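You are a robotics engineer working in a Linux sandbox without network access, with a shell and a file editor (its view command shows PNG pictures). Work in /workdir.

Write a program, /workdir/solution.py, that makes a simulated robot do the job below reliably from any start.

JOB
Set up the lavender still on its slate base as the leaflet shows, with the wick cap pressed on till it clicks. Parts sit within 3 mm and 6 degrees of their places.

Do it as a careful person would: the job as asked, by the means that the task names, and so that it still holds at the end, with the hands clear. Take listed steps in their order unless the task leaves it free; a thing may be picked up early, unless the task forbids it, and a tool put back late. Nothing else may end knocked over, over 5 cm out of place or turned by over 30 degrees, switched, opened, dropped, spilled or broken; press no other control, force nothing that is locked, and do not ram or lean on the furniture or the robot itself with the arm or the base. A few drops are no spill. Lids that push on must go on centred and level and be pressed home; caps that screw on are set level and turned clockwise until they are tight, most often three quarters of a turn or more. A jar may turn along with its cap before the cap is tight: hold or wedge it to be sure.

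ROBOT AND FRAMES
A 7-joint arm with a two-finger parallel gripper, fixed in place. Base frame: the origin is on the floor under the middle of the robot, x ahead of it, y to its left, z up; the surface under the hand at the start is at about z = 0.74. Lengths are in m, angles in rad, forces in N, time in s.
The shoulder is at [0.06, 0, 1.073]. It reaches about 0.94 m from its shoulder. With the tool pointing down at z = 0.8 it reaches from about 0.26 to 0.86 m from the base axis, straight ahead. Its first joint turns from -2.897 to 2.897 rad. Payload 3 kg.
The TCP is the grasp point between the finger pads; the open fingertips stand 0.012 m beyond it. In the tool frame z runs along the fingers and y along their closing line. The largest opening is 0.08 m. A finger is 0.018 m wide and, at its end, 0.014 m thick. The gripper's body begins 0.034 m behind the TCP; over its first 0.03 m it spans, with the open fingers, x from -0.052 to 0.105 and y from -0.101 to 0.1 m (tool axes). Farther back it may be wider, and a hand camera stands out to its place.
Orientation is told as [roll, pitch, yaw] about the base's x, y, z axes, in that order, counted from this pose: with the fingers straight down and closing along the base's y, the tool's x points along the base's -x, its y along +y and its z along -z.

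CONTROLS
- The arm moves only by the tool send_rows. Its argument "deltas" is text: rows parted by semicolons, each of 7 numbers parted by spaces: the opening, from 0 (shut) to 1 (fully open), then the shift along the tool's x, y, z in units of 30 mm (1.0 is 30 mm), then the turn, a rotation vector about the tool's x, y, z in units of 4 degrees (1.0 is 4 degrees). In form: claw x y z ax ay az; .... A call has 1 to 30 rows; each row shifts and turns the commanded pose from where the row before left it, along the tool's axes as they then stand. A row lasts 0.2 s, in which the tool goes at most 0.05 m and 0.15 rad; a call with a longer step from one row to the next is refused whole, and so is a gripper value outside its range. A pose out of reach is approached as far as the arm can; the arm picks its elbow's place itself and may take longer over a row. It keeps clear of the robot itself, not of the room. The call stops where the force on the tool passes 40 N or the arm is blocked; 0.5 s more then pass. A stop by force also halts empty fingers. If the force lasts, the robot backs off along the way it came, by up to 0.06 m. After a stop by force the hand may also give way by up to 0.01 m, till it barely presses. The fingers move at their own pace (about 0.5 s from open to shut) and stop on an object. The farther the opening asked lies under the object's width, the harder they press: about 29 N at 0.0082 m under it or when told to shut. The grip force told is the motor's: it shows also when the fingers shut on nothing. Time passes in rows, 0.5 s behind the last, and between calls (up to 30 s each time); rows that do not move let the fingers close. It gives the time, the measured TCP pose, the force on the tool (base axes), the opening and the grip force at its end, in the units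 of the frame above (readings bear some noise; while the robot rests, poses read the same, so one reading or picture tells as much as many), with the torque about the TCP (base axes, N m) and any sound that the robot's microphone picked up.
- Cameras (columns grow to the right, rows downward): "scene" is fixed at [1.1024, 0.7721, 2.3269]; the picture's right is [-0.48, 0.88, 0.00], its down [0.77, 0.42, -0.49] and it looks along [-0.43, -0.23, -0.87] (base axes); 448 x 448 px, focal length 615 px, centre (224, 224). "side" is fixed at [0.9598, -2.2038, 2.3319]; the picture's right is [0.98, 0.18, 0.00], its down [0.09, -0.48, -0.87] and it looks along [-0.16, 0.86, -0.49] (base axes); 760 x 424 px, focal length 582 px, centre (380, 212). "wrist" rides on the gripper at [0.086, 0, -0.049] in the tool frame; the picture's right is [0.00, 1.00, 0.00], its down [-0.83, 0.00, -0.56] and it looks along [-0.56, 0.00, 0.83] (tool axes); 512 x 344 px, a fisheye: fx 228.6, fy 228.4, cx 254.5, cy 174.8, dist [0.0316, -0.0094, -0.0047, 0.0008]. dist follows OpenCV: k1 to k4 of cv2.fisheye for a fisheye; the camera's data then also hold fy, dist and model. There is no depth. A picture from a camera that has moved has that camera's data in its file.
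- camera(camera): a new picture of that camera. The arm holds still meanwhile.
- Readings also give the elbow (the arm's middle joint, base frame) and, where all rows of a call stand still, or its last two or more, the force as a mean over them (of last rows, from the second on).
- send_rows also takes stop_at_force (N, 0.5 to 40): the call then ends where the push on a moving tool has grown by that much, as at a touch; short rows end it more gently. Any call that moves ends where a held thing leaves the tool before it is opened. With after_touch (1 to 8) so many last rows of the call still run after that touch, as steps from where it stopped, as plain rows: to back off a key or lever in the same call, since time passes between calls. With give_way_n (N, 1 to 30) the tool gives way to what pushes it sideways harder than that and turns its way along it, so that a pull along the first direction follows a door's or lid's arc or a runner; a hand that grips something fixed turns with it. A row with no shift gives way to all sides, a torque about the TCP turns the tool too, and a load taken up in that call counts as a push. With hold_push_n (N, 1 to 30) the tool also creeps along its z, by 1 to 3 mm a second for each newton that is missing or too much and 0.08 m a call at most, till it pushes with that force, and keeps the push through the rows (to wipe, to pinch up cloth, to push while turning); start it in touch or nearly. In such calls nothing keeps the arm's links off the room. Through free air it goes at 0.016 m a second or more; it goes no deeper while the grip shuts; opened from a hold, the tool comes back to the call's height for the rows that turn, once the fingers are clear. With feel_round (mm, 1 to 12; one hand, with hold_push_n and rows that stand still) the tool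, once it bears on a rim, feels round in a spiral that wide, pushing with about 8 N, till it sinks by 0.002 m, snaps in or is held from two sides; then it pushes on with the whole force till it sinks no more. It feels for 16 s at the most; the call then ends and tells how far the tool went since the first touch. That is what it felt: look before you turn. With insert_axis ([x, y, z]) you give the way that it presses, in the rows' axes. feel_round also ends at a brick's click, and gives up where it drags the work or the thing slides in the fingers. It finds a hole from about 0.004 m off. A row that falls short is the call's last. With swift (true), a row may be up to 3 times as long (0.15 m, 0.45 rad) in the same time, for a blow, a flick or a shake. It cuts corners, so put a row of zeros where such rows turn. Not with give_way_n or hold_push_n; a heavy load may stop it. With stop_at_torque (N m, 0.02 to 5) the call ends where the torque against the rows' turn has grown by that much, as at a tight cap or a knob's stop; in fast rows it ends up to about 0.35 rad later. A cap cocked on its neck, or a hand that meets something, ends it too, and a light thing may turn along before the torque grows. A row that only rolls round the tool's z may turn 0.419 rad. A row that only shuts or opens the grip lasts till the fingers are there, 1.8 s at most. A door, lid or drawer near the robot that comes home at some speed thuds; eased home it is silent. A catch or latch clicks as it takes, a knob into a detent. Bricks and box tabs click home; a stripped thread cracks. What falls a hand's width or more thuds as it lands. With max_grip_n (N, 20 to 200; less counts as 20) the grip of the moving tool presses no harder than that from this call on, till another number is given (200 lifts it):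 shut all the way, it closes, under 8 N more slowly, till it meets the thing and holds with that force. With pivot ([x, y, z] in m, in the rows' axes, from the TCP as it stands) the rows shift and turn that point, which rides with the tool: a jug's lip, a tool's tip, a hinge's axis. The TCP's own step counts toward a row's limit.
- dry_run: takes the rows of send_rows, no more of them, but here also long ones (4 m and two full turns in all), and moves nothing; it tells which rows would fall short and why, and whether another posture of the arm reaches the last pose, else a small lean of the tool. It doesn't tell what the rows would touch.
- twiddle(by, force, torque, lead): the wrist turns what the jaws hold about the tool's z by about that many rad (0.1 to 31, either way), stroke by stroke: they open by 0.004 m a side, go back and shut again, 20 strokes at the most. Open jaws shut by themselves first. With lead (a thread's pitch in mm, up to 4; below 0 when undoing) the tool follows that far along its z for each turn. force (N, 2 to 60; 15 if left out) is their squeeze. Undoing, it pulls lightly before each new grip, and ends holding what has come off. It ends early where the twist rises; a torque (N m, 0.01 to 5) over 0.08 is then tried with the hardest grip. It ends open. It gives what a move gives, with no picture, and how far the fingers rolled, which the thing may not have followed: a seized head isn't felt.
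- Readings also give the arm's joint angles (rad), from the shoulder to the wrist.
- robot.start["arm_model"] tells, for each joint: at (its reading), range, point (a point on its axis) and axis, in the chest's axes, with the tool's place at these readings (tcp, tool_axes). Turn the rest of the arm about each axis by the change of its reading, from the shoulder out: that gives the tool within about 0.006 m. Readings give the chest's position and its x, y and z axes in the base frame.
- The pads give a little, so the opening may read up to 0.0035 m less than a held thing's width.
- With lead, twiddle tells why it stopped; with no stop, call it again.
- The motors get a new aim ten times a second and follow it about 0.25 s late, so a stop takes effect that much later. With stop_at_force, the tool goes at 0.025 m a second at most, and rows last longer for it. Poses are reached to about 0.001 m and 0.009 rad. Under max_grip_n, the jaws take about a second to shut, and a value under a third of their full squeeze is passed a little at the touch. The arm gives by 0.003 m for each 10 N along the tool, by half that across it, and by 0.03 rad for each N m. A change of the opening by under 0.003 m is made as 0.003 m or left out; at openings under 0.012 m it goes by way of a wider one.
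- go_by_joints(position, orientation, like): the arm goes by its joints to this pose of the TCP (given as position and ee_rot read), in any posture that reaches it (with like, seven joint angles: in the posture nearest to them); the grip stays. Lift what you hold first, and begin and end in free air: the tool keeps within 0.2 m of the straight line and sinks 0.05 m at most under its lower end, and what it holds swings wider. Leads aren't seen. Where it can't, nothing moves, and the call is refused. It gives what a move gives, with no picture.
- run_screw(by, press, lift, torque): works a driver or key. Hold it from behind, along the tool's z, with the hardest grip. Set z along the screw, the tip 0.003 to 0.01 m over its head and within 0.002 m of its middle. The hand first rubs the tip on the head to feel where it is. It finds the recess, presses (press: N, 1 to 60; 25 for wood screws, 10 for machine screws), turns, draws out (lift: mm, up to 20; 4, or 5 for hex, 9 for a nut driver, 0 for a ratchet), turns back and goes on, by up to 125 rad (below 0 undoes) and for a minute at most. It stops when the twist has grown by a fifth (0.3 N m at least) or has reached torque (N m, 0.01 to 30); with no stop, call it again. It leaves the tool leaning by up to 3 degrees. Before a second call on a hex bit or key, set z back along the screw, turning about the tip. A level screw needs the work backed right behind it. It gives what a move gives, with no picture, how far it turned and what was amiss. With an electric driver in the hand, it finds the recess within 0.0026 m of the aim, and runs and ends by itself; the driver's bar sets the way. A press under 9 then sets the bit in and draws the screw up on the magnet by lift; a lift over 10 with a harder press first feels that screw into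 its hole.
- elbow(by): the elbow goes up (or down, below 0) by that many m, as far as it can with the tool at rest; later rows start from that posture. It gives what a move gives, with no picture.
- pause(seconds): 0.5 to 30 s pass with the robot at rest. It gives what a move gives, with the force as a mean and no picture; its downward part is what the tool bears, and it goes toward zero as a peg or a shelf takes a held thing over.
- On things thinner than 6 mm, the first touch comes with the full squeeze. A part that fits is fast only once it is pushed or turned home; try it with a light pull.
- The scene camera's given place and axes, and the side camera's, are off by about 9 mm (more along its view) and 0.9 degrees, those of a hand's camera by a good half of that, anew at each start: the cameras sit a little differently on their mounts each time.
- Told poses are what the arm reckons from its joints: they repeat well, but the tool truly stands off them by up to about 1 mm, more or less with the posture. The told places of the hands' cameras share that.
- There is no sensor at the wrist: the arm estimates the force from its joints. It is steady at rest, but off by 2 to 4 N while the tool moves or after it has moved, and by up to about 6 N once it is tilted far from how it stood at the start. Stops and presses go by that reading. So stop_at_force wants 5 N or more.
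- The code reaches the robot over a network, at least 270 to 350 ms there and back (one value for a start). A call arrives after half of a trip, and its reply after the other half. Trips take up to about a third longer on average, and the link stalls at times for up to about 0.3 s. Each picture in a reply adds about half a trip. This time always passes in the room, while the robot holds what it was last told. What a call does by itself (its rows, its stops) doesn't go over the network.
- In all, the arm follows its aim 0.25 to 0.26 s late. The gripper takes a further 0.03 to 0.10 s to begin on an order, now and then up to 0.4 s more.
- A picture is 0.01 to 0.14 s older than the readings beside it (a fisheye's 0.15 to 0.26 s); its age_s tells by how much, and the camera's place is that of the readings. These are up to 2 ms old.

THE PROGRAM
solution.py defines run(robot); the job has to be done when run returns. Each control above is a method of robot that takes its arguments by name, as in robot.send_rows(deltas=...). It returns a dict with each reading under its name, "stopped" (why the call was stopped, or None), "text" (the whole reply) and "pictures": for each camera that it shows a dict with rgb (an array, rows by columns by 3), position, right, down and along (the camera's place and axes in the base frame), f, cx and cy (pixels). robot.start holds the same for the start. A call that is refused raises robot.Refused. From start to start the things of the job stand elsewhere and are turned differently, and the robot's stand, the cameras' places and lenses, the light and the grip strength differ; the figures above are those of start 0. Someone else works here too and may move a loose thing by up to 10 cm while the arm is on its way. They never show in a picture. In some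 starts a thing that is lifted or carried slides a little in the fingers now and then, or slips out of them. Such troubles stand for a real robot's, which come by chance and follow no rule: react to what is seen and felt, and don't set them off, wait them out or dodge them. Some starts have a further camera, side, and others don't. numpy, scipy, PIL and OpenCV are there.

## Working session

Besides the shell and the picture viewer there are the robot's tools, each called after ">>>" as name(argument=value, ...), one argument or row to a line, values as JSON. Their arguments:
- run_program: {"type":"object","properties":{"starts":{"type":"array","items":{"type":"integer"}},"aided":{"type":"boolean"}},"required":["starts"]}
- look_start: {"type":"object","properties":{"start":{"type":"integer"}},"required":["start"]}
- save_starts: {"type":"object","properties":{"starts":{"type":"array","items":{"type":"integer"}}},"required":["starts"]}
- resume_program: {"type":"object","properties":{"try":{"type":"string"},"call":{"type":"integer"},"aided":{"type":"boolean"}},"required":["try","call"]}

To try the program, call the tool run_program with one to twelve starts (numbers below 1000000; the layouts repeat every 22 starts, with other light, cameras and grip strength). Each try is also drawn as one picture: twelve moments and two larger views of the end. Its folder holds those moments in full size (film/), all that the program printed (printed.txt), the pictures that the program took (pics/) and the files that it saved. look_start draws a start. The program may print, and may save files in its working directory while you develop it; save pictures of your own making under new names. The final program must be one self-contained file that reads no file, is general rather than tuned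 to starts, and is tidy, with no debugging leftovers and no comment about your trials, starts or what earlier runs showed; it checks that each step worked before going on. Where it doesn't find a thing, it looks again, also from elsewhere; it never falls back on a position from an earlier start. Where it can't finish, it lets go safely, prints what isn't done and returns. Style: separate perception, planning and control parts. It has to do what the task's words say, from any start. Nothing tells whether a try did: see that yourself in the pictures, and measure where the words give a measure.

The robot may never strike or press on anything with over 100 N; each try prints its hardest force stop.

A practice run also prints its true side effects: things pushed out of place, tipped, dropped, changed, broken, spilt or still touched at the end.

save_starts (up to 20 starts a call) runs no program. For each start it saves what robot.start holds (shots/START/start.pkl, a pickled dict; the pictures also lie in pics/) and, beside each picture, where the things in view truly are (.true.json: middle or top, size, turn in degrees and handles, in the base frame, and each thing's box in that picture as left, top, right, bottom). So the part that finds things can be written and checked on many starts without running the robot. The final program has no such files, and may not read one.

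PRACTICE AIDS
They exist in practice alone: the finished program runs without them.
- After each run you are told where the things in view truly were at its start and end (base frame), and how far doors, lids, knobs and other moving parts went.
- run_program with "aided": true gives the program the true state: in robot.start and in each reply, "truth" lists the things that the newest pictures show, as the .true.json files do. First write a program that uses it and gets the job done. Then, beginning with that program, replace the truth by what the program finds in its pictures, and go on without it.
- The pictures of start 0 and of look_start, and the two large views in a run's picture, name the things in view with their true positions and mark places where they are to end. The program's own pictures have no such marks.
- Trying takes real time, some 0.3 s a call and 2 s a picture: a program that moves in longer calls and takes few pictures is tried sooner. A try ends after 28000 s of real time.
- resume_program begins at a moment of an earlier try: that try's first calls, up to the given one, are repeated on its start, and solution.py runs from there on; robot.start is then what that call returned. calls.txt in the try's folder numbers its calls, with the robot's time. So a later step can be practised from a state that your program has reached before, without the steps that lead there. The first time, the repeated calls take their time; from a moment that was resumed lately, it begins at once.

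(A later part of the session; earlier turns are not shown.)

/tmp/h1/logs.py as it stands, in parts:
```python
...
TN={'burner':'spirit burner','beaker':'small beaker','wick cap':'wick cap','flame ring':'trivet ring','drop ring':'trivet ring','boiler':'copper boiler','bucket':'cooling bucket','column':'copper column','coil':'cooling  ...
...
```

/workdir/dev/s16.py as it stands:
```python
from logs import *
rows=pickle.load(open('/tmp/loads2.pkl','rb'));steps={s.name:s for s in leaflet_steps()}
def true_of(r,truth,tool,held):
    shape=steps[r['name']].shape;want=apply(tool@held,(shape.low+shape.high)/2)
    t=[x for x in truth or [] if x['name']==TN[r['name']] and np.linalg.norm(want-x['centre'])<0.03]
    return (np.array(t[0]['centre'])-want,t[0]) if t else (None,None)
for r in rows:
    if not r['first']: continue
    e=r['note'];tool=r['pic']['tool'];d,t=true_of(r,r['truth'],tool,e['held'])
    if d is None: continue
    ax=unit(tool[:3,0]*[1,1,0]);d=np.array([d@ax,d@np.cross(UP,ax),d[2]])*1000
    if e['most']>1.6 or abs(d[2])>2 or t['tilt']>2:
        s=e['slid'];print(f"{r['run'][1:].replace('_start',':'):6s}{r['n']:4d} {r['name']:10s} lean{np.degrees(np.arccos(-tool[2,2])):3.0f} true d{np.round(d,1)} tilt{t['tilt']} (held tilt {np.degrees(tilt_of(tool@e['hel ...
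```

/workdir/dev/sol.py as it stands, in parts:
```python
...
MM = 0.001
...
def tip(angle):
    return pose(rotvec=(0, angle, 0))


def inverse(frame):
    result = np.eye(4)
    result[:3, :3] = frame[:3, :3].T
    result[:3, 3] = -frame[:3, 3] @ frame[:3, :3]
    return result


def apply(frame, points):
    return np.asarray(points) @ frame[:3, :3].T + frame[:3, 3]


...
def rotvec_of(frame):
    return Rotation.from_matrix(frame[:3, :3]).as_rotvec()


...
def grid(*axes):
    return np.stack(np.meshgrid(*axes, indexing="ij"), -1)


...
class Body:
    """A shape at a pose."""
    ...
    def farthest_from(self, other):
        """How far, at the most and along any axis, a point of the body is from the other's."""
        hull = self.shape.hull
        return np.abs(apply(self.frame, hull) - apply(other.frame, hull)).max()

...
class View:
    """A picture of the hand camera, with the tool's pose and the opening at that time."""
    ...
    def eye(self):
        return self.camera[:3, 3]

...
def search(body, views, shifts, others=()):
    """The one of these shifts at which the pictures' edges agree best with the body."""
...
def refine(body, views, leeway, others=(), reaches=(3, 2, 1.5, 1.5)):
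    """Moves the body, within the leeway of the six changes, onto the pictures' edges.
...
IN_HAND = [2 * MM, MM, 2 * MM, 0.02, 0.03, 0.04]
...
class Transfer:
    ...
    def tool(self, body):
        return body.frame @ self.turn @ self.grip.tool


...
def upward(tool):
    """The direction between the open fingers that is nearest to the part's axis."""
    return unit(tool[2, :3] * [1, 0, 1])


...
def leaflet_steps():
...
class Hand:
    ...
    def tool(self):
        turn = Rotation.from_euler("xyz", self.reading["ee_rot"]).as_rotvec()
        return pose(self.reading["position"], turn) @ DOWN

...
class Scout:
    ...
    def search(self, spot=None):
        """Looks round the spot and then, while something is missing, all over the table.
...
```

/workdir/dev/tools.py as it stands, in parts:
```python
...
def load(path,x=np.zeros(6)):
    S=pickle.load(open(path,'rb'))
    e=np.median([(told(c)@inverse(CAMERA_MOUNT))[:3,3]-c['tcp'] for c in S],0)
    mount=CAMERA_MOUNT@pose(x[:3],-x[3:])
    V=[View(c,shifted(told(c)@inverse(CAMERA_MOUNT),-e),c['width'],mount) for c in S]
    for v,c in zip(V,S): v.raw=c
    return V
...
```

```bash
cd /workdir/dev; python s16.py | cut -c1-190; cat logs.py; cat h6.py
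```

```text
14:2    18 burner     lean  8 true d[ 1.5  0.7 -2.3] tilt0 (held tilt 0) | fit [-0.4, 0.3, 0.2]/[0.1, -0.3, 0.0] kept0.69 m0.69
14:2    69 leg 1      lean  0 true d[ 1.1  0.7 -2.1] tilt0 (held tilt 0) | fit [-0.0, 0.6, 0.0]/[0.1, 0.1, -0.0] kept0.60 m0.60
14:2   143 leg 3      lean  0 true d[ 1.2  0.  -2.3] tilt0 (held tilt 0) | fit [-0.0, 0.2, 0.0]/[0.2, 0.2, 0.0] kept0.79 m0.79
14:6    18 burner     lean  0 true d[ 1.4  0.2 -2.3] tilt0 (held tilt 0) | fit [0.0, 0.2, -0.1]/[-0.0, 0.1, 0.0] kept0.64 m0.64
14:6    49 leg 4      lean  0 true d[ 0.7 -0.2 -4.1] tilt0 (held tilt 0) | fit [-0.2, 0.3, 1.7]/[0.1, 0.1, -0.0] kept0.66 m0.68
14:6    53 leg 5      lean  1 true d[ 0.  -0.1 -4.9] tilt1 (held tilt 0) | fit [0.3, 0.4, 0.8]/[0.4, 0.1, 0.0] kept0.58 m0.58
14:6    82 drop ring  lean  0 true d[-5.4  0.4 -2.2] tilt0 (held tilt 0) | fit [0.6, -0.0, -0.4]/[0.1, -0.1, -0.3] kept0.74 m0.74
14:6    86 boiler     lean  0 true d[ 0.2 -0.1 -2.3] tilt0 (held tilt 0) | fit [0.0, 0.0, 0.3]/[-0.1, 0.3, -0.0] kept0.64 m0.64
14:6    99 coil       lean  0 true d[-1.3 -0.4 -1.3] tilt0 (held tilt 0) | fit [-2.4, 0.3, -0.6]/[0.0, 0.1, -0.1] kept0.53 m0.58
14:6   108 head       lean  0 true d[ 0.7 -0.9 -2.6] tilt0 (held tilt 0) | fit [0.6, 0.1, -0.5]/[0.0, 0.2, 0.0] kept0.67 m0.67
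14:7    22 beaker     lean  8 true d[-0.3 -0.6  0.2] tilt0 (held tilt 0) | fit [-3.3, -0.2, 1.2]/[0.1, 0.2, 0.1] kept0.74 m0.78
14:8    90 bucket     lean  0 true d[ 1.8  1.1 -0.3] tilt0 (held tilt 0) | fit [1.7, 0.1, -0.6]/[0.2, -0.0, 0.2] kept0.82 m0.82
14:8   120 head       lean 24 true d[2.2 0.6 0.1] tilt2 (held tilt 0) | fit [1.4, 0.2, -1.4]/[0.1, 0.4, -0.2] kept0.66 m0.66
14:9    70 drop ring  lean  8 true d[ 3.8 -4.2  0.2] tilt0 (held tilt 0) | fit [0.3, 0.3, -0.9]/[0.2, -0.0, 1.4] kept0.63 m0.63
14:9   106 head       lean  0 true d[-0.5 -0.4 -2.4] tilt0 (held tilt 0) | fit [0.1, -0.0, 1.6]/[-0.1, 0.2, -0.0] kept0.68 m0.72
16:13   78 drop ring  lean  0 true d[-0.9 -0.1 -4.4] tilt1 (held tilt 0) | fit [0.4, -0.1, 3.9]/[-0.8, 0.0, -0.1] kept0.23 m0.74
16:14   52 burner     lean  8 true d[ 0.8 -0.2 -4.1] tilt0 (held tilt 0) | fit [-0.5, 0.0, 3.4]/[0.1, -0.2, 0.0] kept0.26 m0.68
16:14   56 beaker     lean  0 true d[-0.5  0.2 -0.9] tilt0 (held tilt 0) | fit [-1.7, 0.1, -0.4]/[-0.0, -0.5, -0.0] kept0.76 m0.80
16:15  112 cartridge  lean  8 true d[-0.6  0.5  1.4] tilt0 (held tilt 0) | fit [-2.1, 0.1, 1.0]/[0.0, -0.3, -0.0] kept0.60 m0.63
16:2    18 burner     lean  8 true d[ 1.4  0.6 -2.5] tilt0 (held tilt 0) | fit [-0.2, 0.3, 0.3]/[0.0, -0.5, 0.0] kept0.72 m0.72
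16:2    28 beaker     lean  0 true d[-0.3  1.1 -2.6] tilt0 (held tilt 0) | fit [-1.4, 0.2, 0.1]/[0.1, -0.7, 0.0] kept0.77 m0.79
16:2    58 leg 2      lean 50 true d[-1.  -0.1 -1.9] tilt179 (held tilt 0) | fit [-0.1, 0.6, 0.2]/[-0.1, -0.1, 0.2] kept0.87 m0.87
16:6    18 burner     lean  0 true d[ 1.3  0.1 -2.1] tilt0 (held tilt 0) | fit [-0.7, -0.0, -0.1]/[-0.0, -0.3, -0.0] kept0.65 m0.67
16:6    35 beaker     lean  0 true d[ 0.7 -0.7 -1.6] tilt0 (held tilt 0) | fit [-0.6, -0.2, -0.9]/[-0.3, -3.7, -0.1] kept0.55 m0.72
16:6    43 leg 1      lean  0 true d[ 0.7 -0.1 -3.1] tilt0 (held tilt 0) | fit [0.1, -0.2, 0.0]/[-0.2, 0.0, 0.0] kept0.77 m0.77
16:6    47 leg 2      lean  0 true d[ 0.4  0.  -2.3] tilt0 (held tilt 0) | fit [-0.4, 0.1, 1.1]/[0.1, -0.1, 0.0] kept0.43 m0.44
16:6    51 leg 3      lean  0 true d[ 1.  -1.2 -2.7] tilt0 (held tilt 0) | fit [-0.1, 0.2, -0.4]/[0.1, 0.2, -0.0] kept0.49 m0.49
16:6    55 leg 4      lean  0 true d[ 1.5 -0.4 -3. ] tilt0 (held tilt 0) | fit [0.1, -0.5, -0.3]/[-0.2, 0.2, 0.0] kept0.69 m0.69
16:6    59 leg 5      lean  0 true d[ 0.3  0.7 -2.7] tilt1 (held tilt 0) | fit [0.0, -0.3, -0.1]/[0.1, 0.2, 0.0] kept0.59 m0.59
16:6    63 leg 6      lean  0 true d[ 1.  -0.1 -2.2] tilt0 (held tilt 0) | fit [-0.1, -0.1, -0.3]/[-0.2, 0.1, -0.0] kept0.52 m0.52
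16:6    73 flame ring lean  0 true d[ 0.4 -0.2 -2.9] tilt0 (held tilt 0) | fit [0.3, -0.1, -0.8]/[0.0, -0.1, 0.3] kept0.71 m0.71
16:6    77 drop ring  lean  0 true d[-5.8  0.3 -2.3] tilt0 (held tilt 0) | fit [0.4, -0.3, -0.7]/[-0.1, -0.2, -0.5] kept0.75 m0.75
16:6    81 boiler     lean  0 true d[ 0.2  0.  -2.8] tilt0 (held tilt 0) | fit [0.4, 0.0, 0.1]/[-0.0, 0.2, 0.0] kept0.62 m0.62
16:6    85 bucket     lean  0 true d[-0.5  0.8 -3.1] tilt0 (held tilt 0) | fit [-0.3, -0.8, -0.3]/[-0.2, -0.0, 0.2] kept0.76 m0.76
16:6    89 column     lean  0 true d[ 0.8  0.1 -2.7] tilt0 (held tilt 0) | fit [0.4, -0.3, -0.5]/[-0.1, -0.7, 0.0] kept0.70 m0.70
16:6    94 coil       lean  0 true d[ 0.7 -0.5 -2.4] tilt0 (held tilt 0) | fit [0.0, 0.0, -0.3]/[-0.0, 0.2, -0.3] kept0.71 m0.71
16:6    98 cartridge  lean  8 true d[ 1.   0.1 -4.7] tilt0 (held tilt 0) | fit [-0.5, -0.3, 2.5]/[-0.2, -0.2, -0.1] kept0.46 m0.60
16:6   102 head       lean  0 true d[ 1.7  0.1 -2.8] tilt0 (held tilt 0) | fit [0.9, -0.4, -0.6]/[-0.1, 0.1, 0.0] kept0.68 m0.68
16:6   106 pipe       lean 39 true d[ 0.9  1.5 -3.2] tilt4 (held tilt 0) | fit [1.1, -0.4, -0.4]/[-0.5, 0.2, 0.4] kept0.56 m0.56
16:8    95 beaker     lean 60 true d[-0.3  0.3  2.5] tilt179 (held tilt 0) | fit [-0.4, 0.4, 0.8]/[0.1, -4.0, 0.4] kept0.68 m0.70
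16:9    67 flame ring lean  1 true d[ 0.6  0.1 -6.7] tilt2 (held tilt 0) | fit [-1.9, -0.3, 5.1]/[-1.4, -0.6, 2.9] kept0.21 m0.69
16:9    71 drop ring  lean 16 true d[-1.9  3.9 -1.2] tilt0 (held tilt 0) | fit [0.6, -0.1, 0.0]/[-1.1, -0.2, 2.7] kept0.39 m0.73
17:13   58 drop ring  lean  1 true d[-0.7  0.2 -5.7] tilt1 (held tilt 1) | fit [1.5, 0.0, 4.2]/[-0.9, -0.1, -1.4] kept0.25 m0.72
17:15   18 burner     lean 16 true d[0.6 0.4 2.5] tilt0 (held tilt 0) | fit [-0.2, 0.2, -0.5]/[-0.0, -0.3, -0.1] kept0.67 m0.67
17:15  114 leg 1      lean 16 true d[0.7 0.1 2.3] tilt0 (held tilt 0) | fit [-0.5, 0.4, -0.1]/[0.2, -0.1, 0.2] kept0.59 m0.59
17:15  118 leg 2      lean 24 true d[ 1.  -0.1  2. ] tilt1 (held tilt 1) | fit [-0.2, 0.4, -0.1]/[-0.1, 0.2, -0.2] kept0.58 m0.58
17:15  178 leg 6      lean 35 true d[2.5 0.9 0.3] tilt6 (held tilt 0) | fit [-0.3, 0.3, 0.3]/[0.0, 0.1, -0.1] kept0.74 m0.74
17:2    52 leg 4      lean 75 true d[ 1.7 -0.4 -1.2] tilt180 (held tilt 0) | fit [0.3, 0.1, 0.4]/[0.0, -0.1, 0.2] kept0.75 m0.75
17:2    64 leg 5      lean  0 true d[-0.1  0.1 -2.2] tilt0 (held tilt 0) | fit [-0.0, 0.6, 0.1]/[0.0, 0.1, -0.0] kept0.69 m0.69
17:2    68 leg 6      lean  0 true d[ 1.2 -0.  -3.7] tilt0 (held tilt 0) | fit [0.6, 0.2, 1.0]/[0.2, 0.4, 0.0] kept0.76 m0.76
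17:2    76 drop ring  lean  1 true d[ 1.2  0.6 -2.2] tilt0 (held tilt 0) | fit [0.6, 0.3, -0.6]/[-0.0, -0.1, -0.2] kept0.76 m0.76
17:2    80 boiler     lean  0 true d[ 0.4  1.1 -2.2] tilt0 (held tilt 0) | fit [-0.0, 0.2, 0.4]/[-0.0, 0.4, -0.0] kept0.73 m0.73
17:2    84 bucket     lean  0 true d[ 1.7  0.3 -3. ] tilt0 (held tilt 0) | fit [1.6, 0.9, 0.7]/[-0.0, -0.3, -0.3] kept0.87 m0.87
17:2    97 cartridge  lean  0 true d[ 0.1  1.2 -6.9] tilt0 (held tilt 1) | fit [-1.2, 0.3, 6.6]/[-0.2, -0.8, -0.0] kept0.26 m0.62
17:6    95 head       lean  0 true d[ 0.7 -0.4 -2.4] tilt0 (held tilt 0) | fit [0.3, 0.2, -0.3]/[-0.0, 0.0, -0.0] kept0.68 m0.68
17:8    76 drop ring  lean  0 true d[-3.1  6.2 -3.3] tilt1 (held tilt 0) | fit [1.1, 0.2, 1.7]/[-0.4, -0.2, -1.1] kept0.34 m0.72
17:8   102 head       lean  8 true d[ 0.6  0.7 -4.3] tilt1 (held tilt 0) | fit [4.0, 0.4, 3.0]/[-0.2, -4.0, -0.2] kept0.45 m0.67
17:9    90 drop ring  lean 16 true d[-3.4  4.2 -0.2] tilt0 (held tilt 0) | fit [0.1, -0.1, 0.3]/[-0.4, -0.1, 1.1] kept0.76 m0.76
19:22   35 beaker     lean  8 true d[-0.  -2.6 -0.6] tilt0 (held tilt 0) | fit [0.3, -0.1, -1.9]/[0.3, -2.7, 0.2] kept0.79 m0.80
19:22   83 flame ring lean  0 true d[-0.5 -2.3 -0.4] tilt0 (held tilt 0) | fit [0.8, -0.2, -0.7]/[-0.2, 0.2, 1.6] kept0.73 m0.73
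19:22  128 drop ring  lean  0 true d[-5.1 -1.6 -0.4] tilt0 (held tilt 1) | fit [0.3, -0.3, -0.8]/[-0.3, 0.1, 0.7] kept0.76 m0.76
19:23   18 burner     lean  0 true d[ 0.8 -0.5 -0.6] tilt0 (held tilt 0) | fit [-1.6, 0.2, 0.6]/[-0.0, -0.2, 0.0] kept0.63 m0.66
19:24   22 beaker     lean  0 true d[ 0.   0.3 -1.7] tilt0 (held tilt 0) | fit [-1.6, 0.2, -0.2]/[0.1, -0.3, 0.0] kept0.71 m0.75
19:24   26 wick cap   lean  1 true d[ 0.   0.9 -2. ] tilt0 (held tilt 0) | fit [-0.3, 0.1, -0.3]/[0.0, -0.1, -0.0] kept0.75 m0.75
19:24   42 leg 4      lean  0 true d[  0.6   0.9 -27.4] tilt0 (held tilt 0) | fit [-0.3, -0.1, 22.9]/[-0.2, 0.1, 0.0] kept0.51 m0.63
19:25   54 flame ring lean  0 true d[-0.6 -0.5 -1.4] tilt0 (held tilt 0) | fit [0.3, 0.3, -0.7]/[0.1, -0.1, -1.3] kept0.75 m0.75
19:25   58 drop ring  lean  1 true d[-3.8  3.4 -8.7] tilt2 (held tilt 0) | fit [-4.7, -0.4, 5.7]/[-1.8, -0.3, 6.2] kept0.26 m0.70
19:25   66 bucket     lean  0 true d[ 1.  -0.3 -0.9] tilt0 (held tilt 0) | fit [1.9, -0.0, -0.3]/[-0.1, 0.1, -0.0] kept0.83 m0.83
19:25   75 coil       lean  0 true d[-2.3  0.3 -0.7] tilt0 (held tilt 0) | fit [-1.4, 0.5, -0.5]/[0.1, 0.2, -0.7] kept0.64 m0.64
19:26   18 burner     lean  0 true d[ 0.3  0.7 -0.5] tilt0 (held tilt 0) | fit [-1.9, -0.1, 0.3]/[-0.0, -0.3, -0.0] kept0.67 m0.68
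19:27   92 head       lean  0 true d[0.6 0.2 0.6] tilt1 (held tilt 0) | fit [0.6, 0.2, -1.5]/[-0.5, 0.0, -0.0] kept0.65 m0.66
20:30  131 cartridge  lean  8 true d[ 0.3 -0.7 -2.3] tilt1 (held tilt 0) | fit [-0.7, -0.1, 3.7]/[0.0, -3.8, 0.0] kept0.50 m0.63
20:31   22 beaker     lean  0 true d[0.3 0.1 1.9] tilt0 (held tilt 0) | fit [-1.4, -0.0, -1.1]/[0.2, -0.5, 0.0] kept0.52 m0.65
20:31   37 leg 1      lean  0 true d[  0.1   0.5 -19.4] tilt0 (held tilt 0) | fit [0.2, -0.0, 21.5]/[-0.2, 0.2, 0.0] kept0.41 m0.65
20:31   45 leg 3      lean  0 true d[  0.9   0.2 -21.4] tilt1 (held tilt 1) | fit [-0.7, 0.1, 19.6]/[-0.1, -0.0, 0.0] kept0.46 m0.52
20:31   70 drop ring  lean 16 true d[-3.2  4.  -0.3] tilt1 (held tilt 0) | fit [0.0, -0.1, 0.3]/[-0.7, -0.1, 1.4] kept0.76 m0.76
20:35   66 bucket     lean  0 true d[ 2.1  0.8 -1.3] tilt0 (held tilt 0) | fit [1.6, -0.2, -0.6]/[0.2, -0.1, 0.1] kept0.83 m0.83
20:35   75 coil       lean  0 true d[ 0.5 -0.7 -0.9] tilt0 (held tilt 0) | fit [0.2, 0.2, -0.4]/[0.1, 0.2, 12.1] kept0.73 m0.73
20:35   83 coil       lean  0 true d[0.8 0.1 0.8] tilt1 (held tilt 0) | fit [0.0, 0.2, -1.9]/[0.3, -0.3, 0.6] kept0.53 m0.65
20:37   58 drop ring  lean  0 true d[-6.5  0.   0. ] tilt0 (held tilt 0) | fit [0.3, -0.1, -0.8]/[-0.1, 0.0, -1.3] kept0.73 m0.73
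20:37   75 coil       lean  0 true d[ 0.4 -0.6  0.4] tilt0 (held tilt 0) | fit [-0.3, 0.6, -0.4]/[0.3, 0.2, 1.6] kept0.73 m0.73
from tools import *
import glob
TN={'burner':'spirit burner','beaker':'small beaker','wick cap':'wick cap','flame ring':'trivet ring','drop ring':'trivet ring','boiler':'copper boiler','bucket':'cooling bucket','column':'copper column','coil':'cooling coil','cartridge':'lavender cartridge','head':'onion head','pipe':'swan neck pipe',**{f'leg {i}':'iron leg' for i in range(1,7)}}
def loadlog(run):
    f=open(f'/workdir/runs/{run}/log.pkl','rb');L=[]
    try:
        while True:
            e=pickle.load(f);L+=e if isinstance(e,list) else [e]
    except (EOFError,pickle.UnpicklingError): pass
    P=[e for e in L if e['kind']=='pic']
    return L,P
def mkview(e,P=None,table=None):
    v=View(e['picture'],e['tool'],e['opening'],P[-1]['mount'] if P else e['mount']);v.raw=e
    if table is None and P: table=P[-1].get('table')
    if table is not None: v.odds=colour_odds(v,table)
    return v
def notes(L,kind): return [e for e in L if e['kind']==kind]
def pic(P,tag,n=-1): return [e for e in P if e['tag']==tag][n]

def pics(P,tag,step=None): return [e for e in P if e['tag']==tag and step in (None,e.get('step'))]
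def mkscene(e):
    sc=Scene(leaflet_steps());S={s.name:s for s in sc.steps};un=lambda l:[Body(getattr(sol,n),f) for n,f in l]
    sc.slate=Body(SLATE,e['slate']);sc.fixtures=un(e['fixtures']);sc.loose=un(e['loose']);sc.placed={k:Body(S[k].shape,f) for k,f in e['placed'].items()};sc.ground=e['ground'];return sc
def nudged(b,c): return b.moved(c).frame
from logs import *
class R:
    def __init__(s,start): s.start=start
st=pickle.load(open('/workdir/shots/0/start.pkl','rb'))
lean=lambda t:np.degrees(np.arccos(min(-t[2,2],1)))
def mkjob(sc):
    job=Job(R(st));job.strategy.scene=job.station.scene=job.scene=job.fitter.scene=job.scout.scene=sc
    if not sc.rack_holes: sc.rack_holes=[b.frame for b in sc.loose if b.shape is LEG and b.stands]
    return job
if __name__=='__main__':
  for run in sys.argv[1:]:
    sc=mkscene(pickle.load(open(f'/tmp/sc_{run}.pkl','rb')));job=mkjob(sc);out=[]
    for step in sc.steps:
        t0=time.time();tr=job.strategy.next_transfer(step);tool=tr.tool(tr.body);g=tr.grip
        if tr.step is None: out.append(f'{step.name} ASIDE');break
        pl=job.station.planner();ok=pl.route(job.hand.tool,g.backed_off(tool),g.opening) is not None
        sc.loose.remove(tr.body);pl=job.station.planner();load=Body(step.shape,inverse(g.tool))
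        tgt=raised(tr.target,-step.drop)
        ok2=pl.route(raised(tool,0.06),raised(tgt@g.tool,step.depth+0.03),g.width,load) is not None
        if lean(tool)>1 or not(ok and ok2): out.append(f'{step.name} c{tr.cost:.1f} l{lean(tool):.0f} {"" if ok and ok2 else (ok,ok2)}')
        sc.placed[step.name]=Body(step.shape,inverse(sc.slate.frame)@tgt)
    print(run,out,flush=True)
```

```bash
cd /workdir/dev; cat tools.py | head -40; cat par.sh; nproc; free -g; cat > s17.py <<'E'
from logs import *
rows=pickle.load(open('/tmp/loads2.pkl','rb'))
# slim copy
keep=[]
for r in rows:
    r=dict(r);
    if r['took']: r['took']=dict(tool=r['took']['tool'],truth=[t for t in r['took']['truth'] or [] if t['name'] in (TN[r['name']],'slate base')])
    r['truth']=[t for t in r['truth'] or [] if t['name'] in (TN[r['name']],'slate base')]
    p=dict(r['pic']['picture']);ok,buf=cv2.imencode('.png',np.asarray(p['rgb'],np.uint8));p['rgb']=buf;r['pic']=dict(r['pic'],picture=p)
    keep.append(r)
pickle.dump(keep,open('/tmp/loads3.pkl','wb'));print(len(keep),sum(r['first'] for r in keep))
E
python s17.py; ls -la /tmp/loads3.pkl
```

```text
import sys,pickle,time;sys.path.insert(0,'/workdir/dev')
import sol
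from sol import *
from mont import mont,lab
np.set_printoptions(precision=2,suppress=True,linewidth=170)
def told(c):
    T=np.eye(4);T[:3,:3]=Rotation.from_matrix(np.array([c['right'],c['down'],c['along']]).T).as_matrix();T[:3,3]=c['position'];return T
def load(path,x=np.zeros(6)):
    S=pickle.load(open(path,'rb'))
    e=np.median([(told(c)@inverse(CAMERA_MOUNT))[:3,3]-c['tcp'] for c in S],0)
    mount=CAMERA_MOUNT@pose(x[:3],-x[3:])
    V=[View(c,shifted(told(c)@inverse(CAMERA_MOUNT),-e),c['width'],mount) for c in S]
    for v,c in zip(V,S): v.raw=c
    return V
def overlay(v,bodies,others=(),size=490,pad=1.25,flip=False,gamma=0.75,box=None):
    px=np.concatenate([v.project(b.cloud()) for b in bodies])
    c=(px.min(0)+px.max(0))/2;h=min((px.max(0)-px.min(0)).max()/2*pad+3,260)
    if box is not None: c,h=np.array(box[:2]),box[2]
    k=size/(2*h)
    M=np.array([[k,0,size/2-k*c[0]],[0,k,size/2-k*c[1]]])
    im=cv2.warpAffine(np.clip(v.rgb,0,255),M,(size,size),flags=cv2.INTER_CUBIC)
    im=(255*(np.clip(im,0,255)/255)**gamma).astype(np.uint8)
    for b in bodies:
        o=Outline(v,b,[*others,*[q for q in bodies if q is not b]])
        for p,ou in zip(o.pixels@M[:,:2].T+M[:,2],o.outer):
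            cv2.circle(im,tuple(np.rint(p*8).astype(int)),8,(0,255,0) if ou else (0,200,255),-1,cv2.LINE_AA,3)
    return im[::-1,::-1].copy() if flip else im
def fitprofile(shape,obs,iters=5,view_sd=0.5,corner_sd=1.0,reach=(4,3,2,2,1.5),verbose=True):
    """obs: list of (frame, [views], leeway6, others). Fits the corners of all lathes."""
    L=[s for s in shape.solids if isinstance(s,Lathe)];other=[s for s in shape.solids if not isinstance(s,Lathe)]
    C0=[l.corners.copy() for l in L];C=[c.copy() for c in C0];off=np.cumsum([0]+[len(c) for c in C]);nc=off[-1]
    obs=[list(o) for o in obs];shifts={}
    for it in range(iters):
        sh=Shape(*[Lathe(l.colour,c/MM,at=l.origin[:2]/MM) for l,c in zip(L,C)],*other,period=shape.period)
        rows=[];nv=sum(len(o[1]) for o in obs);N=2*nc+6*len(obs)+3*nv;iv=0
        for io,(fr,vs,lee,oth) in enumerate(obs):
            for v in vs:
                sft=shifts.setdefault(iv,np.zeros(3));b=Body(sh,shifted(fr,sft));o=Outline(v,b,oth)
                if len(o.points):
                    m,cl=o.measure(b.frame,reach[min(it,len(reach)-1)]);R=np.einsum('pi,pik->pk',o.normals,pixel_rates(o,b))
export OMP_NUM_THREADS=1 OPENBLAS_NUM_THREADS=1; (timeout ${5:-570} python q5.py $1 ${3:-0} ${4:-2} > /tmp/a.txt 2>&1 & timeout ${5:-570} python q5.py $2 ${3:-0} ${4:-2} > /tmp/b.txt 2>&1; wait); cat /tmp/a.txt /tmp/b.txt
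2
               total        used        free      shared  buff/cache   available
Mem:               3           0           2           0           0           3
Swap:              0           0           0
666 601
-rw-r--r-- 1 agent agent 179809861 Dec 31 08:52 /tmp/loads3.pkl
```

```bash
cd /workdir/dev; rm /tmp/loads2.pkl; cat > s18.py <<'E'
from logs import *
rows=pickle.load(open('/tmp/loads3.pkl','rb'));steps={s.name:s for s in leaflet_steps()}
def true_of(r,truth,tool,held):
    shape=steps[r['name']].shape;want=apply(tool@held,(shape.low+shape.high)/2)
    t=[x for x in truth or [] if x['name']==TN[r['name']] and np.linalg.norm(want-x['centre'])<0.04]
    t=sorted(t,key=lambda x:np.linalg.norm(want-x['centre']))
    return (np.array(t[0]['centre'])-want,t[0]) if t else (None,None)
def view_of(r):
    p=r['pic'];pp=dict(p['picture']);pp['rgb']=cv2.imdecode(pp['rgb'],-1);return View(pp,p['tool'],p['opening'],r['mount'])
def fits_of(load,view):
    local = copy.copy(view)
    local.tool, local.camera = np.eye(4), inverse(view.tool) @ view.camera
    down = -upward(view.tool)
    along_pads = grid(np.arange(-9, 9.1, 0.7), [0], np.arange(-4, 12.1, 0.7)).reshape(-1, 3) * MM
    frames = [tip(pitch) @ load.frame for pitch in np.radians([0, -4, 4, -8, 8])]
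    guesses = [search(Body(load.shape, frame), [local], along_pads)[0] for frame in frames]
    drops = [search(load, [local], np.outer(np.arange(*depths, 0.5), down) * MM)[0] for depths in ((1.5, 12), (12, 30))]
    def weighed(guess,lee):
        body, shown = refine(guess, [local], lee, reaches=(3, 3, 2, 2, 1.5, 1.5))
        slide = body.frame @ inverse(load.frame)
        shift = slide[:3, 3] / MM
        drop, aside = shift @ down, np.cross(shift, down)[1]
        return dict(m=0.6 * shown + 0.4 * search(body, [local], np.zeros((1, 3)))[1],drop=drop,aside=aside,pitch=np.degrees(rotvec_of(slide)[1]),most=body.farthest_from(load)/MM,slide=slide)
    out=dict(free=[weighed(g,IN_HAND) for g in (load,*guesses,*drops)])
    for k,lee in dict(a=[0.4*MM,0.6*MM,0.6*MM,0.004,0.004,0.04],b=[0.2*MM,0.4*MM,0.4*MM,0.002,0.002,0.04]).items():
        out[k]=[weighed(g,lee) for g in (load,*drops)]
    return out
if __name__=='__main__':
  part=int(sys.argv[1]);res=[]
  for i,r in enumerate(rows):
    if i%2!=part or not r['first'] or r['name'] in ('pipe','flame ring','drop ring'): continue
    e=r['note'];tool=r['pic']['tool'];d,t=true_of(r,r['truth'],tool,e['held']);d0,t0=true_of(r,r['took']['truth'],r['took']['tool'],e['held'])
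    out=fits_of(Body(steps[r['name']].shape,e['held']),view_of(r))
    res.append(dict(out,i=i,run=r['run'],n=r['n'],name=r['name'],d=d,d0=d0,t=t,tool=tool,tool0=r['took']['tool']))
  pickle.dump(res,open(f'/tmp/fits{part}.pkl','wb'))
E
export OMP_NUM_THREADS=1 OPENBLAS_NUM_THREADS=1; time (python s18.py 0 & python s18.py 1; wait)
```

```text
real	1m20.366s
user	2m33.751s
sys	0m1.405s
```

```bash
cd /workdir/dev; cat > s19.py <<'E'
from logs import *
res=sorted(pickle.load(open('/tmp/fits0.pkl','rb'))+pickle.load(open('/tmp/fits1.pkl','rb')),key=lambda r:r['i'])
f=lambda x:f"m{x['m']:.2f} dr{x['drop']:5.1f} as{x['aside']:4.1f} p{x['pitch']:4.1f}"
doubt=lambda x,k:0.03*(k>0)+0.002*abs(x['drop'])+0.02*max(-x['drop'],0)
G=[]
for r in res:
    fr=max(enumerate(r['free']),key=lambda kx:kx[1]['m']-doubt(kx[1],kx[0])-0.008*abs(kx[1]['aside'])-0.008*abs(kx[1]['pitch']))[1]
    a=max(enumerate(r['a']),key=lambda kx:kx[1]['m']-doubt(kx[1],kx[0]))[1]
    b=max(enumerate(r['b']),key=lambda kx:kx[1]['m']-doubt(kx[1],kx[0]))[1]
    td=None
    if r['d'] is not None and r['d0'] is not None:
        td=(r['d']@r['tool'][:3,:3]-r['d0']@r['tool0'][:3,:3])*1000
    G.append((fr['m']-a['m'],fr['m']-b['m']))
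    if fr['most']>1.6 or a['most']>1.6 or b['most']>1.6 or (td is not None and abs(td[2])>2):
        print(f"{r['run'][1:].replace('_start',':'):6s}{r['n']:4d} {r['name']:9s} true{np.round(td,1) if td is not None else None} t{r['t'] and r['t']['tilt']} | free {f(fr)} | a {f(a)} {a['most']:.1f} | b {f(b)} {b['most']:.1f}")
G=np.array(G);print(np.percentile(G,[50,90,99,100],axis=0))
E
python s19.py
```

```text
14:6    49 leg 4     true[-0.1  0.2  2.2] t0 | free m0.78 dr  1.4 as 0.0 p 0.2 | a m0.74 dr  1.4 as 0.0 p 0.0 1.4 | b m0.72 dr  1.4 as 0.0 p 0.0 1.4
14:6    53 leg 5     true[-0.5  0.9  3. ] t1 | free m0.65 dr  3.2 as 1.8 p 0.3 | a m0.49 dr  0.0 as-0.0 p 0.0 0.2 | b m0.47 dr  0.0 as-0.0 p 0.0 0.1
14:6    99 coil      true[ 0.   0.1 -0.5] t0 | free m0.70 dr -0.4 as 2.9 p 0.2 | a m0.45 dr  0.2 as-0.0 p 0.0 0.4 | b m0.45 dr  0.2 as-0.0 p 0.0 0.4
14:7    22 beaker    true[-0.8  0.  -0.5] t0 | free m0.78 dr  0.0 as 1.5 p-0.7 | a m0.68 dr -0.4 as 0.2 p 0.0 0.5 | b m0.55 dr -0.1 as 0.0 p 0.0 0.1
14:8    90 bucket    true[-0.3 -0.2  0.2] t0 | free m0.84 dr -0.6 as-1.7 p-0.0 | a m0.56 dr -0.0 as-0.3 p-0.0 0.3 | b m0.56 dr -0.0 as-0.3 p-0.0 0.3
14:8   120 head      true[ 1.1  0.5 -0.8] t2 | free m0.69 dr -0.7 as-1.8 p 0.4 | a m0.47 dr  1.3 as-0.0 p 0.0 1.2 | b m0.47 dr  1.4 as-0.0 p 0.0 1.3
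14:9    98 coil      trueNone tNone | free m0.73 dr -0.5 as 2.3 p 0.2 | a m0.49 dr  0.2 as-0.1 p 0.0 0.5 | b m0.50 dr  0.2 as-0.0 p 0.0 0.3
14:9   106 head      true[0.3 0.  2.3] t0 | free m0.75 dr  1.6 as-0.1 p 0.2 | a m0.70 dr  2.4 as 0.1 p-0.0 2.4 | b m0.68 dr  2.4 as 0.0 p-0.0 2.4
16:14   52 burner    true[-0.7 -0.   3.8] t0 | free m0.71 dr  3.4 as 0.0 p-0.2 | a m0.70 dr  3.4 as 0.0 p-0.0 3.4 | b m0.69 dr  3.5 as 0.0 p-0.0 3.4
16:14   56 beaker    true[-0.5 -0.1  0.1] t0 | free m0.87 dr -0.5 as 1.6 p-0.7 | a m0.61 dr -0.4 as 0.1 p 0.0 0.4 | b m0.54 dr  0.0 as 0.0 p-0.0 0.0
16:15   58 leg 3     true[0.1 0.3 0.6] t0 | free m0.49 dr -0.1 as 0.0 p 0.1 | a m0.51 dr  1.6 as-0.0 p-0.0 1.6 | b m0.49 dr  0.0 as-0.0 p-0.0 0.1
16:15  108 coil      trueNone tNone | free m0.65 dr -0.0 as 1.0 p-0.3 | a m0.58 dr -0.2 as 0.3 p-0.0 0.4 | b m0.53 dr -0.1 as 0.0 p-0.0 0.6
16:15  112 cartridge true[-0.8  0.4 -0.2] t0 | free m0.68 dr  0.7 as 2.2 p-0.3 | a m0.62 dr -0.2 as 0.0 p 0.0 0.2 | b m0.59 dr -0.2 as 0.0 p 0.0 0.2
16:2    28 beaker    true[-0.5 -0.9  0.7] t0 | free m0.84 dr  0.1 as 1.4 p-0.7 | a m0.74 dr -0.3 as 0.1 p-0.0 0.3 | b m0.68 dr -0.2 as 0.0 p 0.0 0.2
16:6    35 beaker    true[0.3 0.7 0.1] t0 | free m0.77 dr -0.9 as 0.7 p-3.7 | a m0.47 dr  0.1 as 0.0 p-0.0 0.2 | b m0.47 dr  0.0 as 0.0 p-0.0 0.1
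16:6    98 cartridge true[-0.1  0.   3. ] t0 | free m0.64 dr  2.6 as 0.1 p-0.2 | a m0.63 dr  2.3 as-0.1 p-0.0 2.3 | b m0.61 dr  2.2 as-0.1 p-0.0 2.2
16:8    95 beaker    true[-0.3 -0.7  0.1] t179 | free m0.77 dr  0.7 as-0.5 p-4.0 | a m0.65 dr  1.6 as-0.3 p-0.0 1.4 | b m0.59 dr  0.0 as-0.0 p-0.0 0.3
17:2    68 leg 6     true[-0.5  0.1  2. ] t0 | free m0.77 dr  1.0 as-0.6 p 0.4 | a m0.74 dr  1.4 as 0.0 p 0.0 1.4 | b m0.73 dr  1.4 as 0.0 p 0.0 1.4
17:2    84 bucket    true[-0.4  0.3  1.3] t0 | free m0.88 dr  0.6 as-1.7 p-0.4 | a m0.63 dr  0.6 as 0.4 p 0.0 1.0 | b m0.58 dr  2.5 as-0.1 p-0.0 2.5
17:2    97 cartridge true[-0.9 -0.1  6. ] t0 | free m0.68 dr  6.6 as 1.2 p-0.8 | a m0.61 dr  5.6 as-0.1 p-0.0 5.6 | b m0.59 dr  5.6 as-0.0 p-0.0 5.6
17:8   102 head      true[ 0.3 -0.1  4. ] t1 | free m0.77 dr  2.4 as-4.4 p-4.0 | a m0.68 dr  5.4 as 0.0 p 0.0 5.4 | b m0.62 dr  5.5 as 0.0 p 0.0 5.4
17:9    48 wick cap  trueNone tNone | free m0.75 dr  3.0 as-0.0 p 0.1 | a m0.76 dr  3.0 as-0.0 p 0.0 2.9 | b m0.76 dr  3.0 as-0.0 p 0.0 3.0
19:23   18 burner    true[0.  0.8 0.5] t0 | free m0.70 dr  0.6 as 1.6 p-0.2 | a m0.62 dr -0.1 as-0.0 p 0.0 0.1 | b m0.63 dr -0.1 as 0.0 p 0.0 0.1
19:24   42 leg 4     true[ 0.1 -0.8 26. ] t0 | free m0.80 dr 26.1 as-0.0 p 0.3 | a m0.74 dr 26.0 as-0.0 p 0.0 26.0 | b m0.75 dr 26.0 as-0.0 p 0.0 26.0
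19:25   66 bucket    true[ 0.   0.1 -0.3] t0 | free m0.84 dr -0.5 as-1.9 p 0.0 | a m0.65 dr  0.2 as-0.0 p-0.0 0.3 | b m0.65 dr  0.1 as 0.1 p-0.0 0.1
19:25   75 coil      true[-0.4 -1.  -0.6] t0 | free m0.70 dr -0.5 as 1.4 p 0.2 | a m0.62 dr -0.6 as 0.3 p-0.1 0.7 | b m0.51 dr -0.1 as 0.0 p-0.0 0.3
19:26   18 burner    true[-0.  -0.  -0.2] t0 | free m0.73 dr  0.3 as 1.9 p-0.3 | a m0.67 dr -0.4 as 0.1 p 0.0 0.4 | b m0.66 dr -0.3 as 0.0 p 0.0 0.3
19:27   92 head      true[ 1.2 -0.  -0.6] t1 | free m0.73 dr -1.5 as-0.6 p 0.0 | a m0.68 dr -0.0 as 0.0 p-0.0 0.3 | b m0.62 dr -0.0 as 0.0 p-0.0 0.1
20:30  131 cartridge true[0.6 0.3 2.7] t1 | free m0.70 dr  3.7 as 0.2 p-3.8 | a m0.61 dr  2.7 as-0.1 p-0.0 2.7 | b m0.64 dr  2.6 as-0.0 p-0.0 2.6
20:31   22 beaker    true[-0.2 -0.2  0.1] t0 | free m0.77 dr -1.4 as 1.0 p-0.7 | a m0.46 dr  0.0 as 0.0 p-0.0 0.0 | b m0.48 dr  0.0 as 0.0 p-0.0 0.0
20:31   26 wick cap  trueNone tNone | free m0.79 dr  6.5 as 0.3 p 0.2 | a m0.78 dr  6.2 as-0.1 p 0.0 6.2 | b m0.79 dr  6.1 as-0.0 p 0.0 6.1
20:31   37 leg 1     true[ 0.3 -0.9 20.4] t0 | free m0.72 dr 21.8 as 0.0 p 0.3 | a m0.72 dr 22.0 as 0.0 p 0.0 22.0 | b m0.72 dr 22.0 as 0.0 p 0.0 22.0
20:31   45 leg 3     true[ 0.8  0.5 22.4] t1 | free m0.63 dr 19.2 as 0.2 p-0.1 | a m0.60 dr 19.0 as 0.0 p-0.0 19.0 | b m0.66 dr 19.0 as 0.0 p-0.0 19.0
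20:35   66 bucket    true[ 0.5 -0.1  0.2] t0 | free m0.83 dr -0.6 as-1.7 p-0.0 | a m0.58 dr  0.1 as-0.1 p-0.0 0.3 | b m0.60 dr -0.0 as-0.1 p-0.0 0.3
20:35   83 coil      true[ 0.3  0.3 -0.3] t1 | free m0.72 dr -1.9 as 0.0 p-0.3 | a m0.50 dr -0.1 as 0.1 p 0.0 0.9 | b m0.50 dr -0.0 as 0.0 p 0.0 0.7
20:36   84 head      true[0.7 0.1 0.2] t0 | free m0.68 dr -0.3 as-0.9 p 0.4 | a m0.59 dr  1.6 as-0.1 p 0.0 1.6 | b m0.55 dr  1.6 as-0.0 p 0.0 1.6
[[0.03 0.05]
 [0.11 0.18]
 [0.25 0.31]
 [0.32 0.44]]
```

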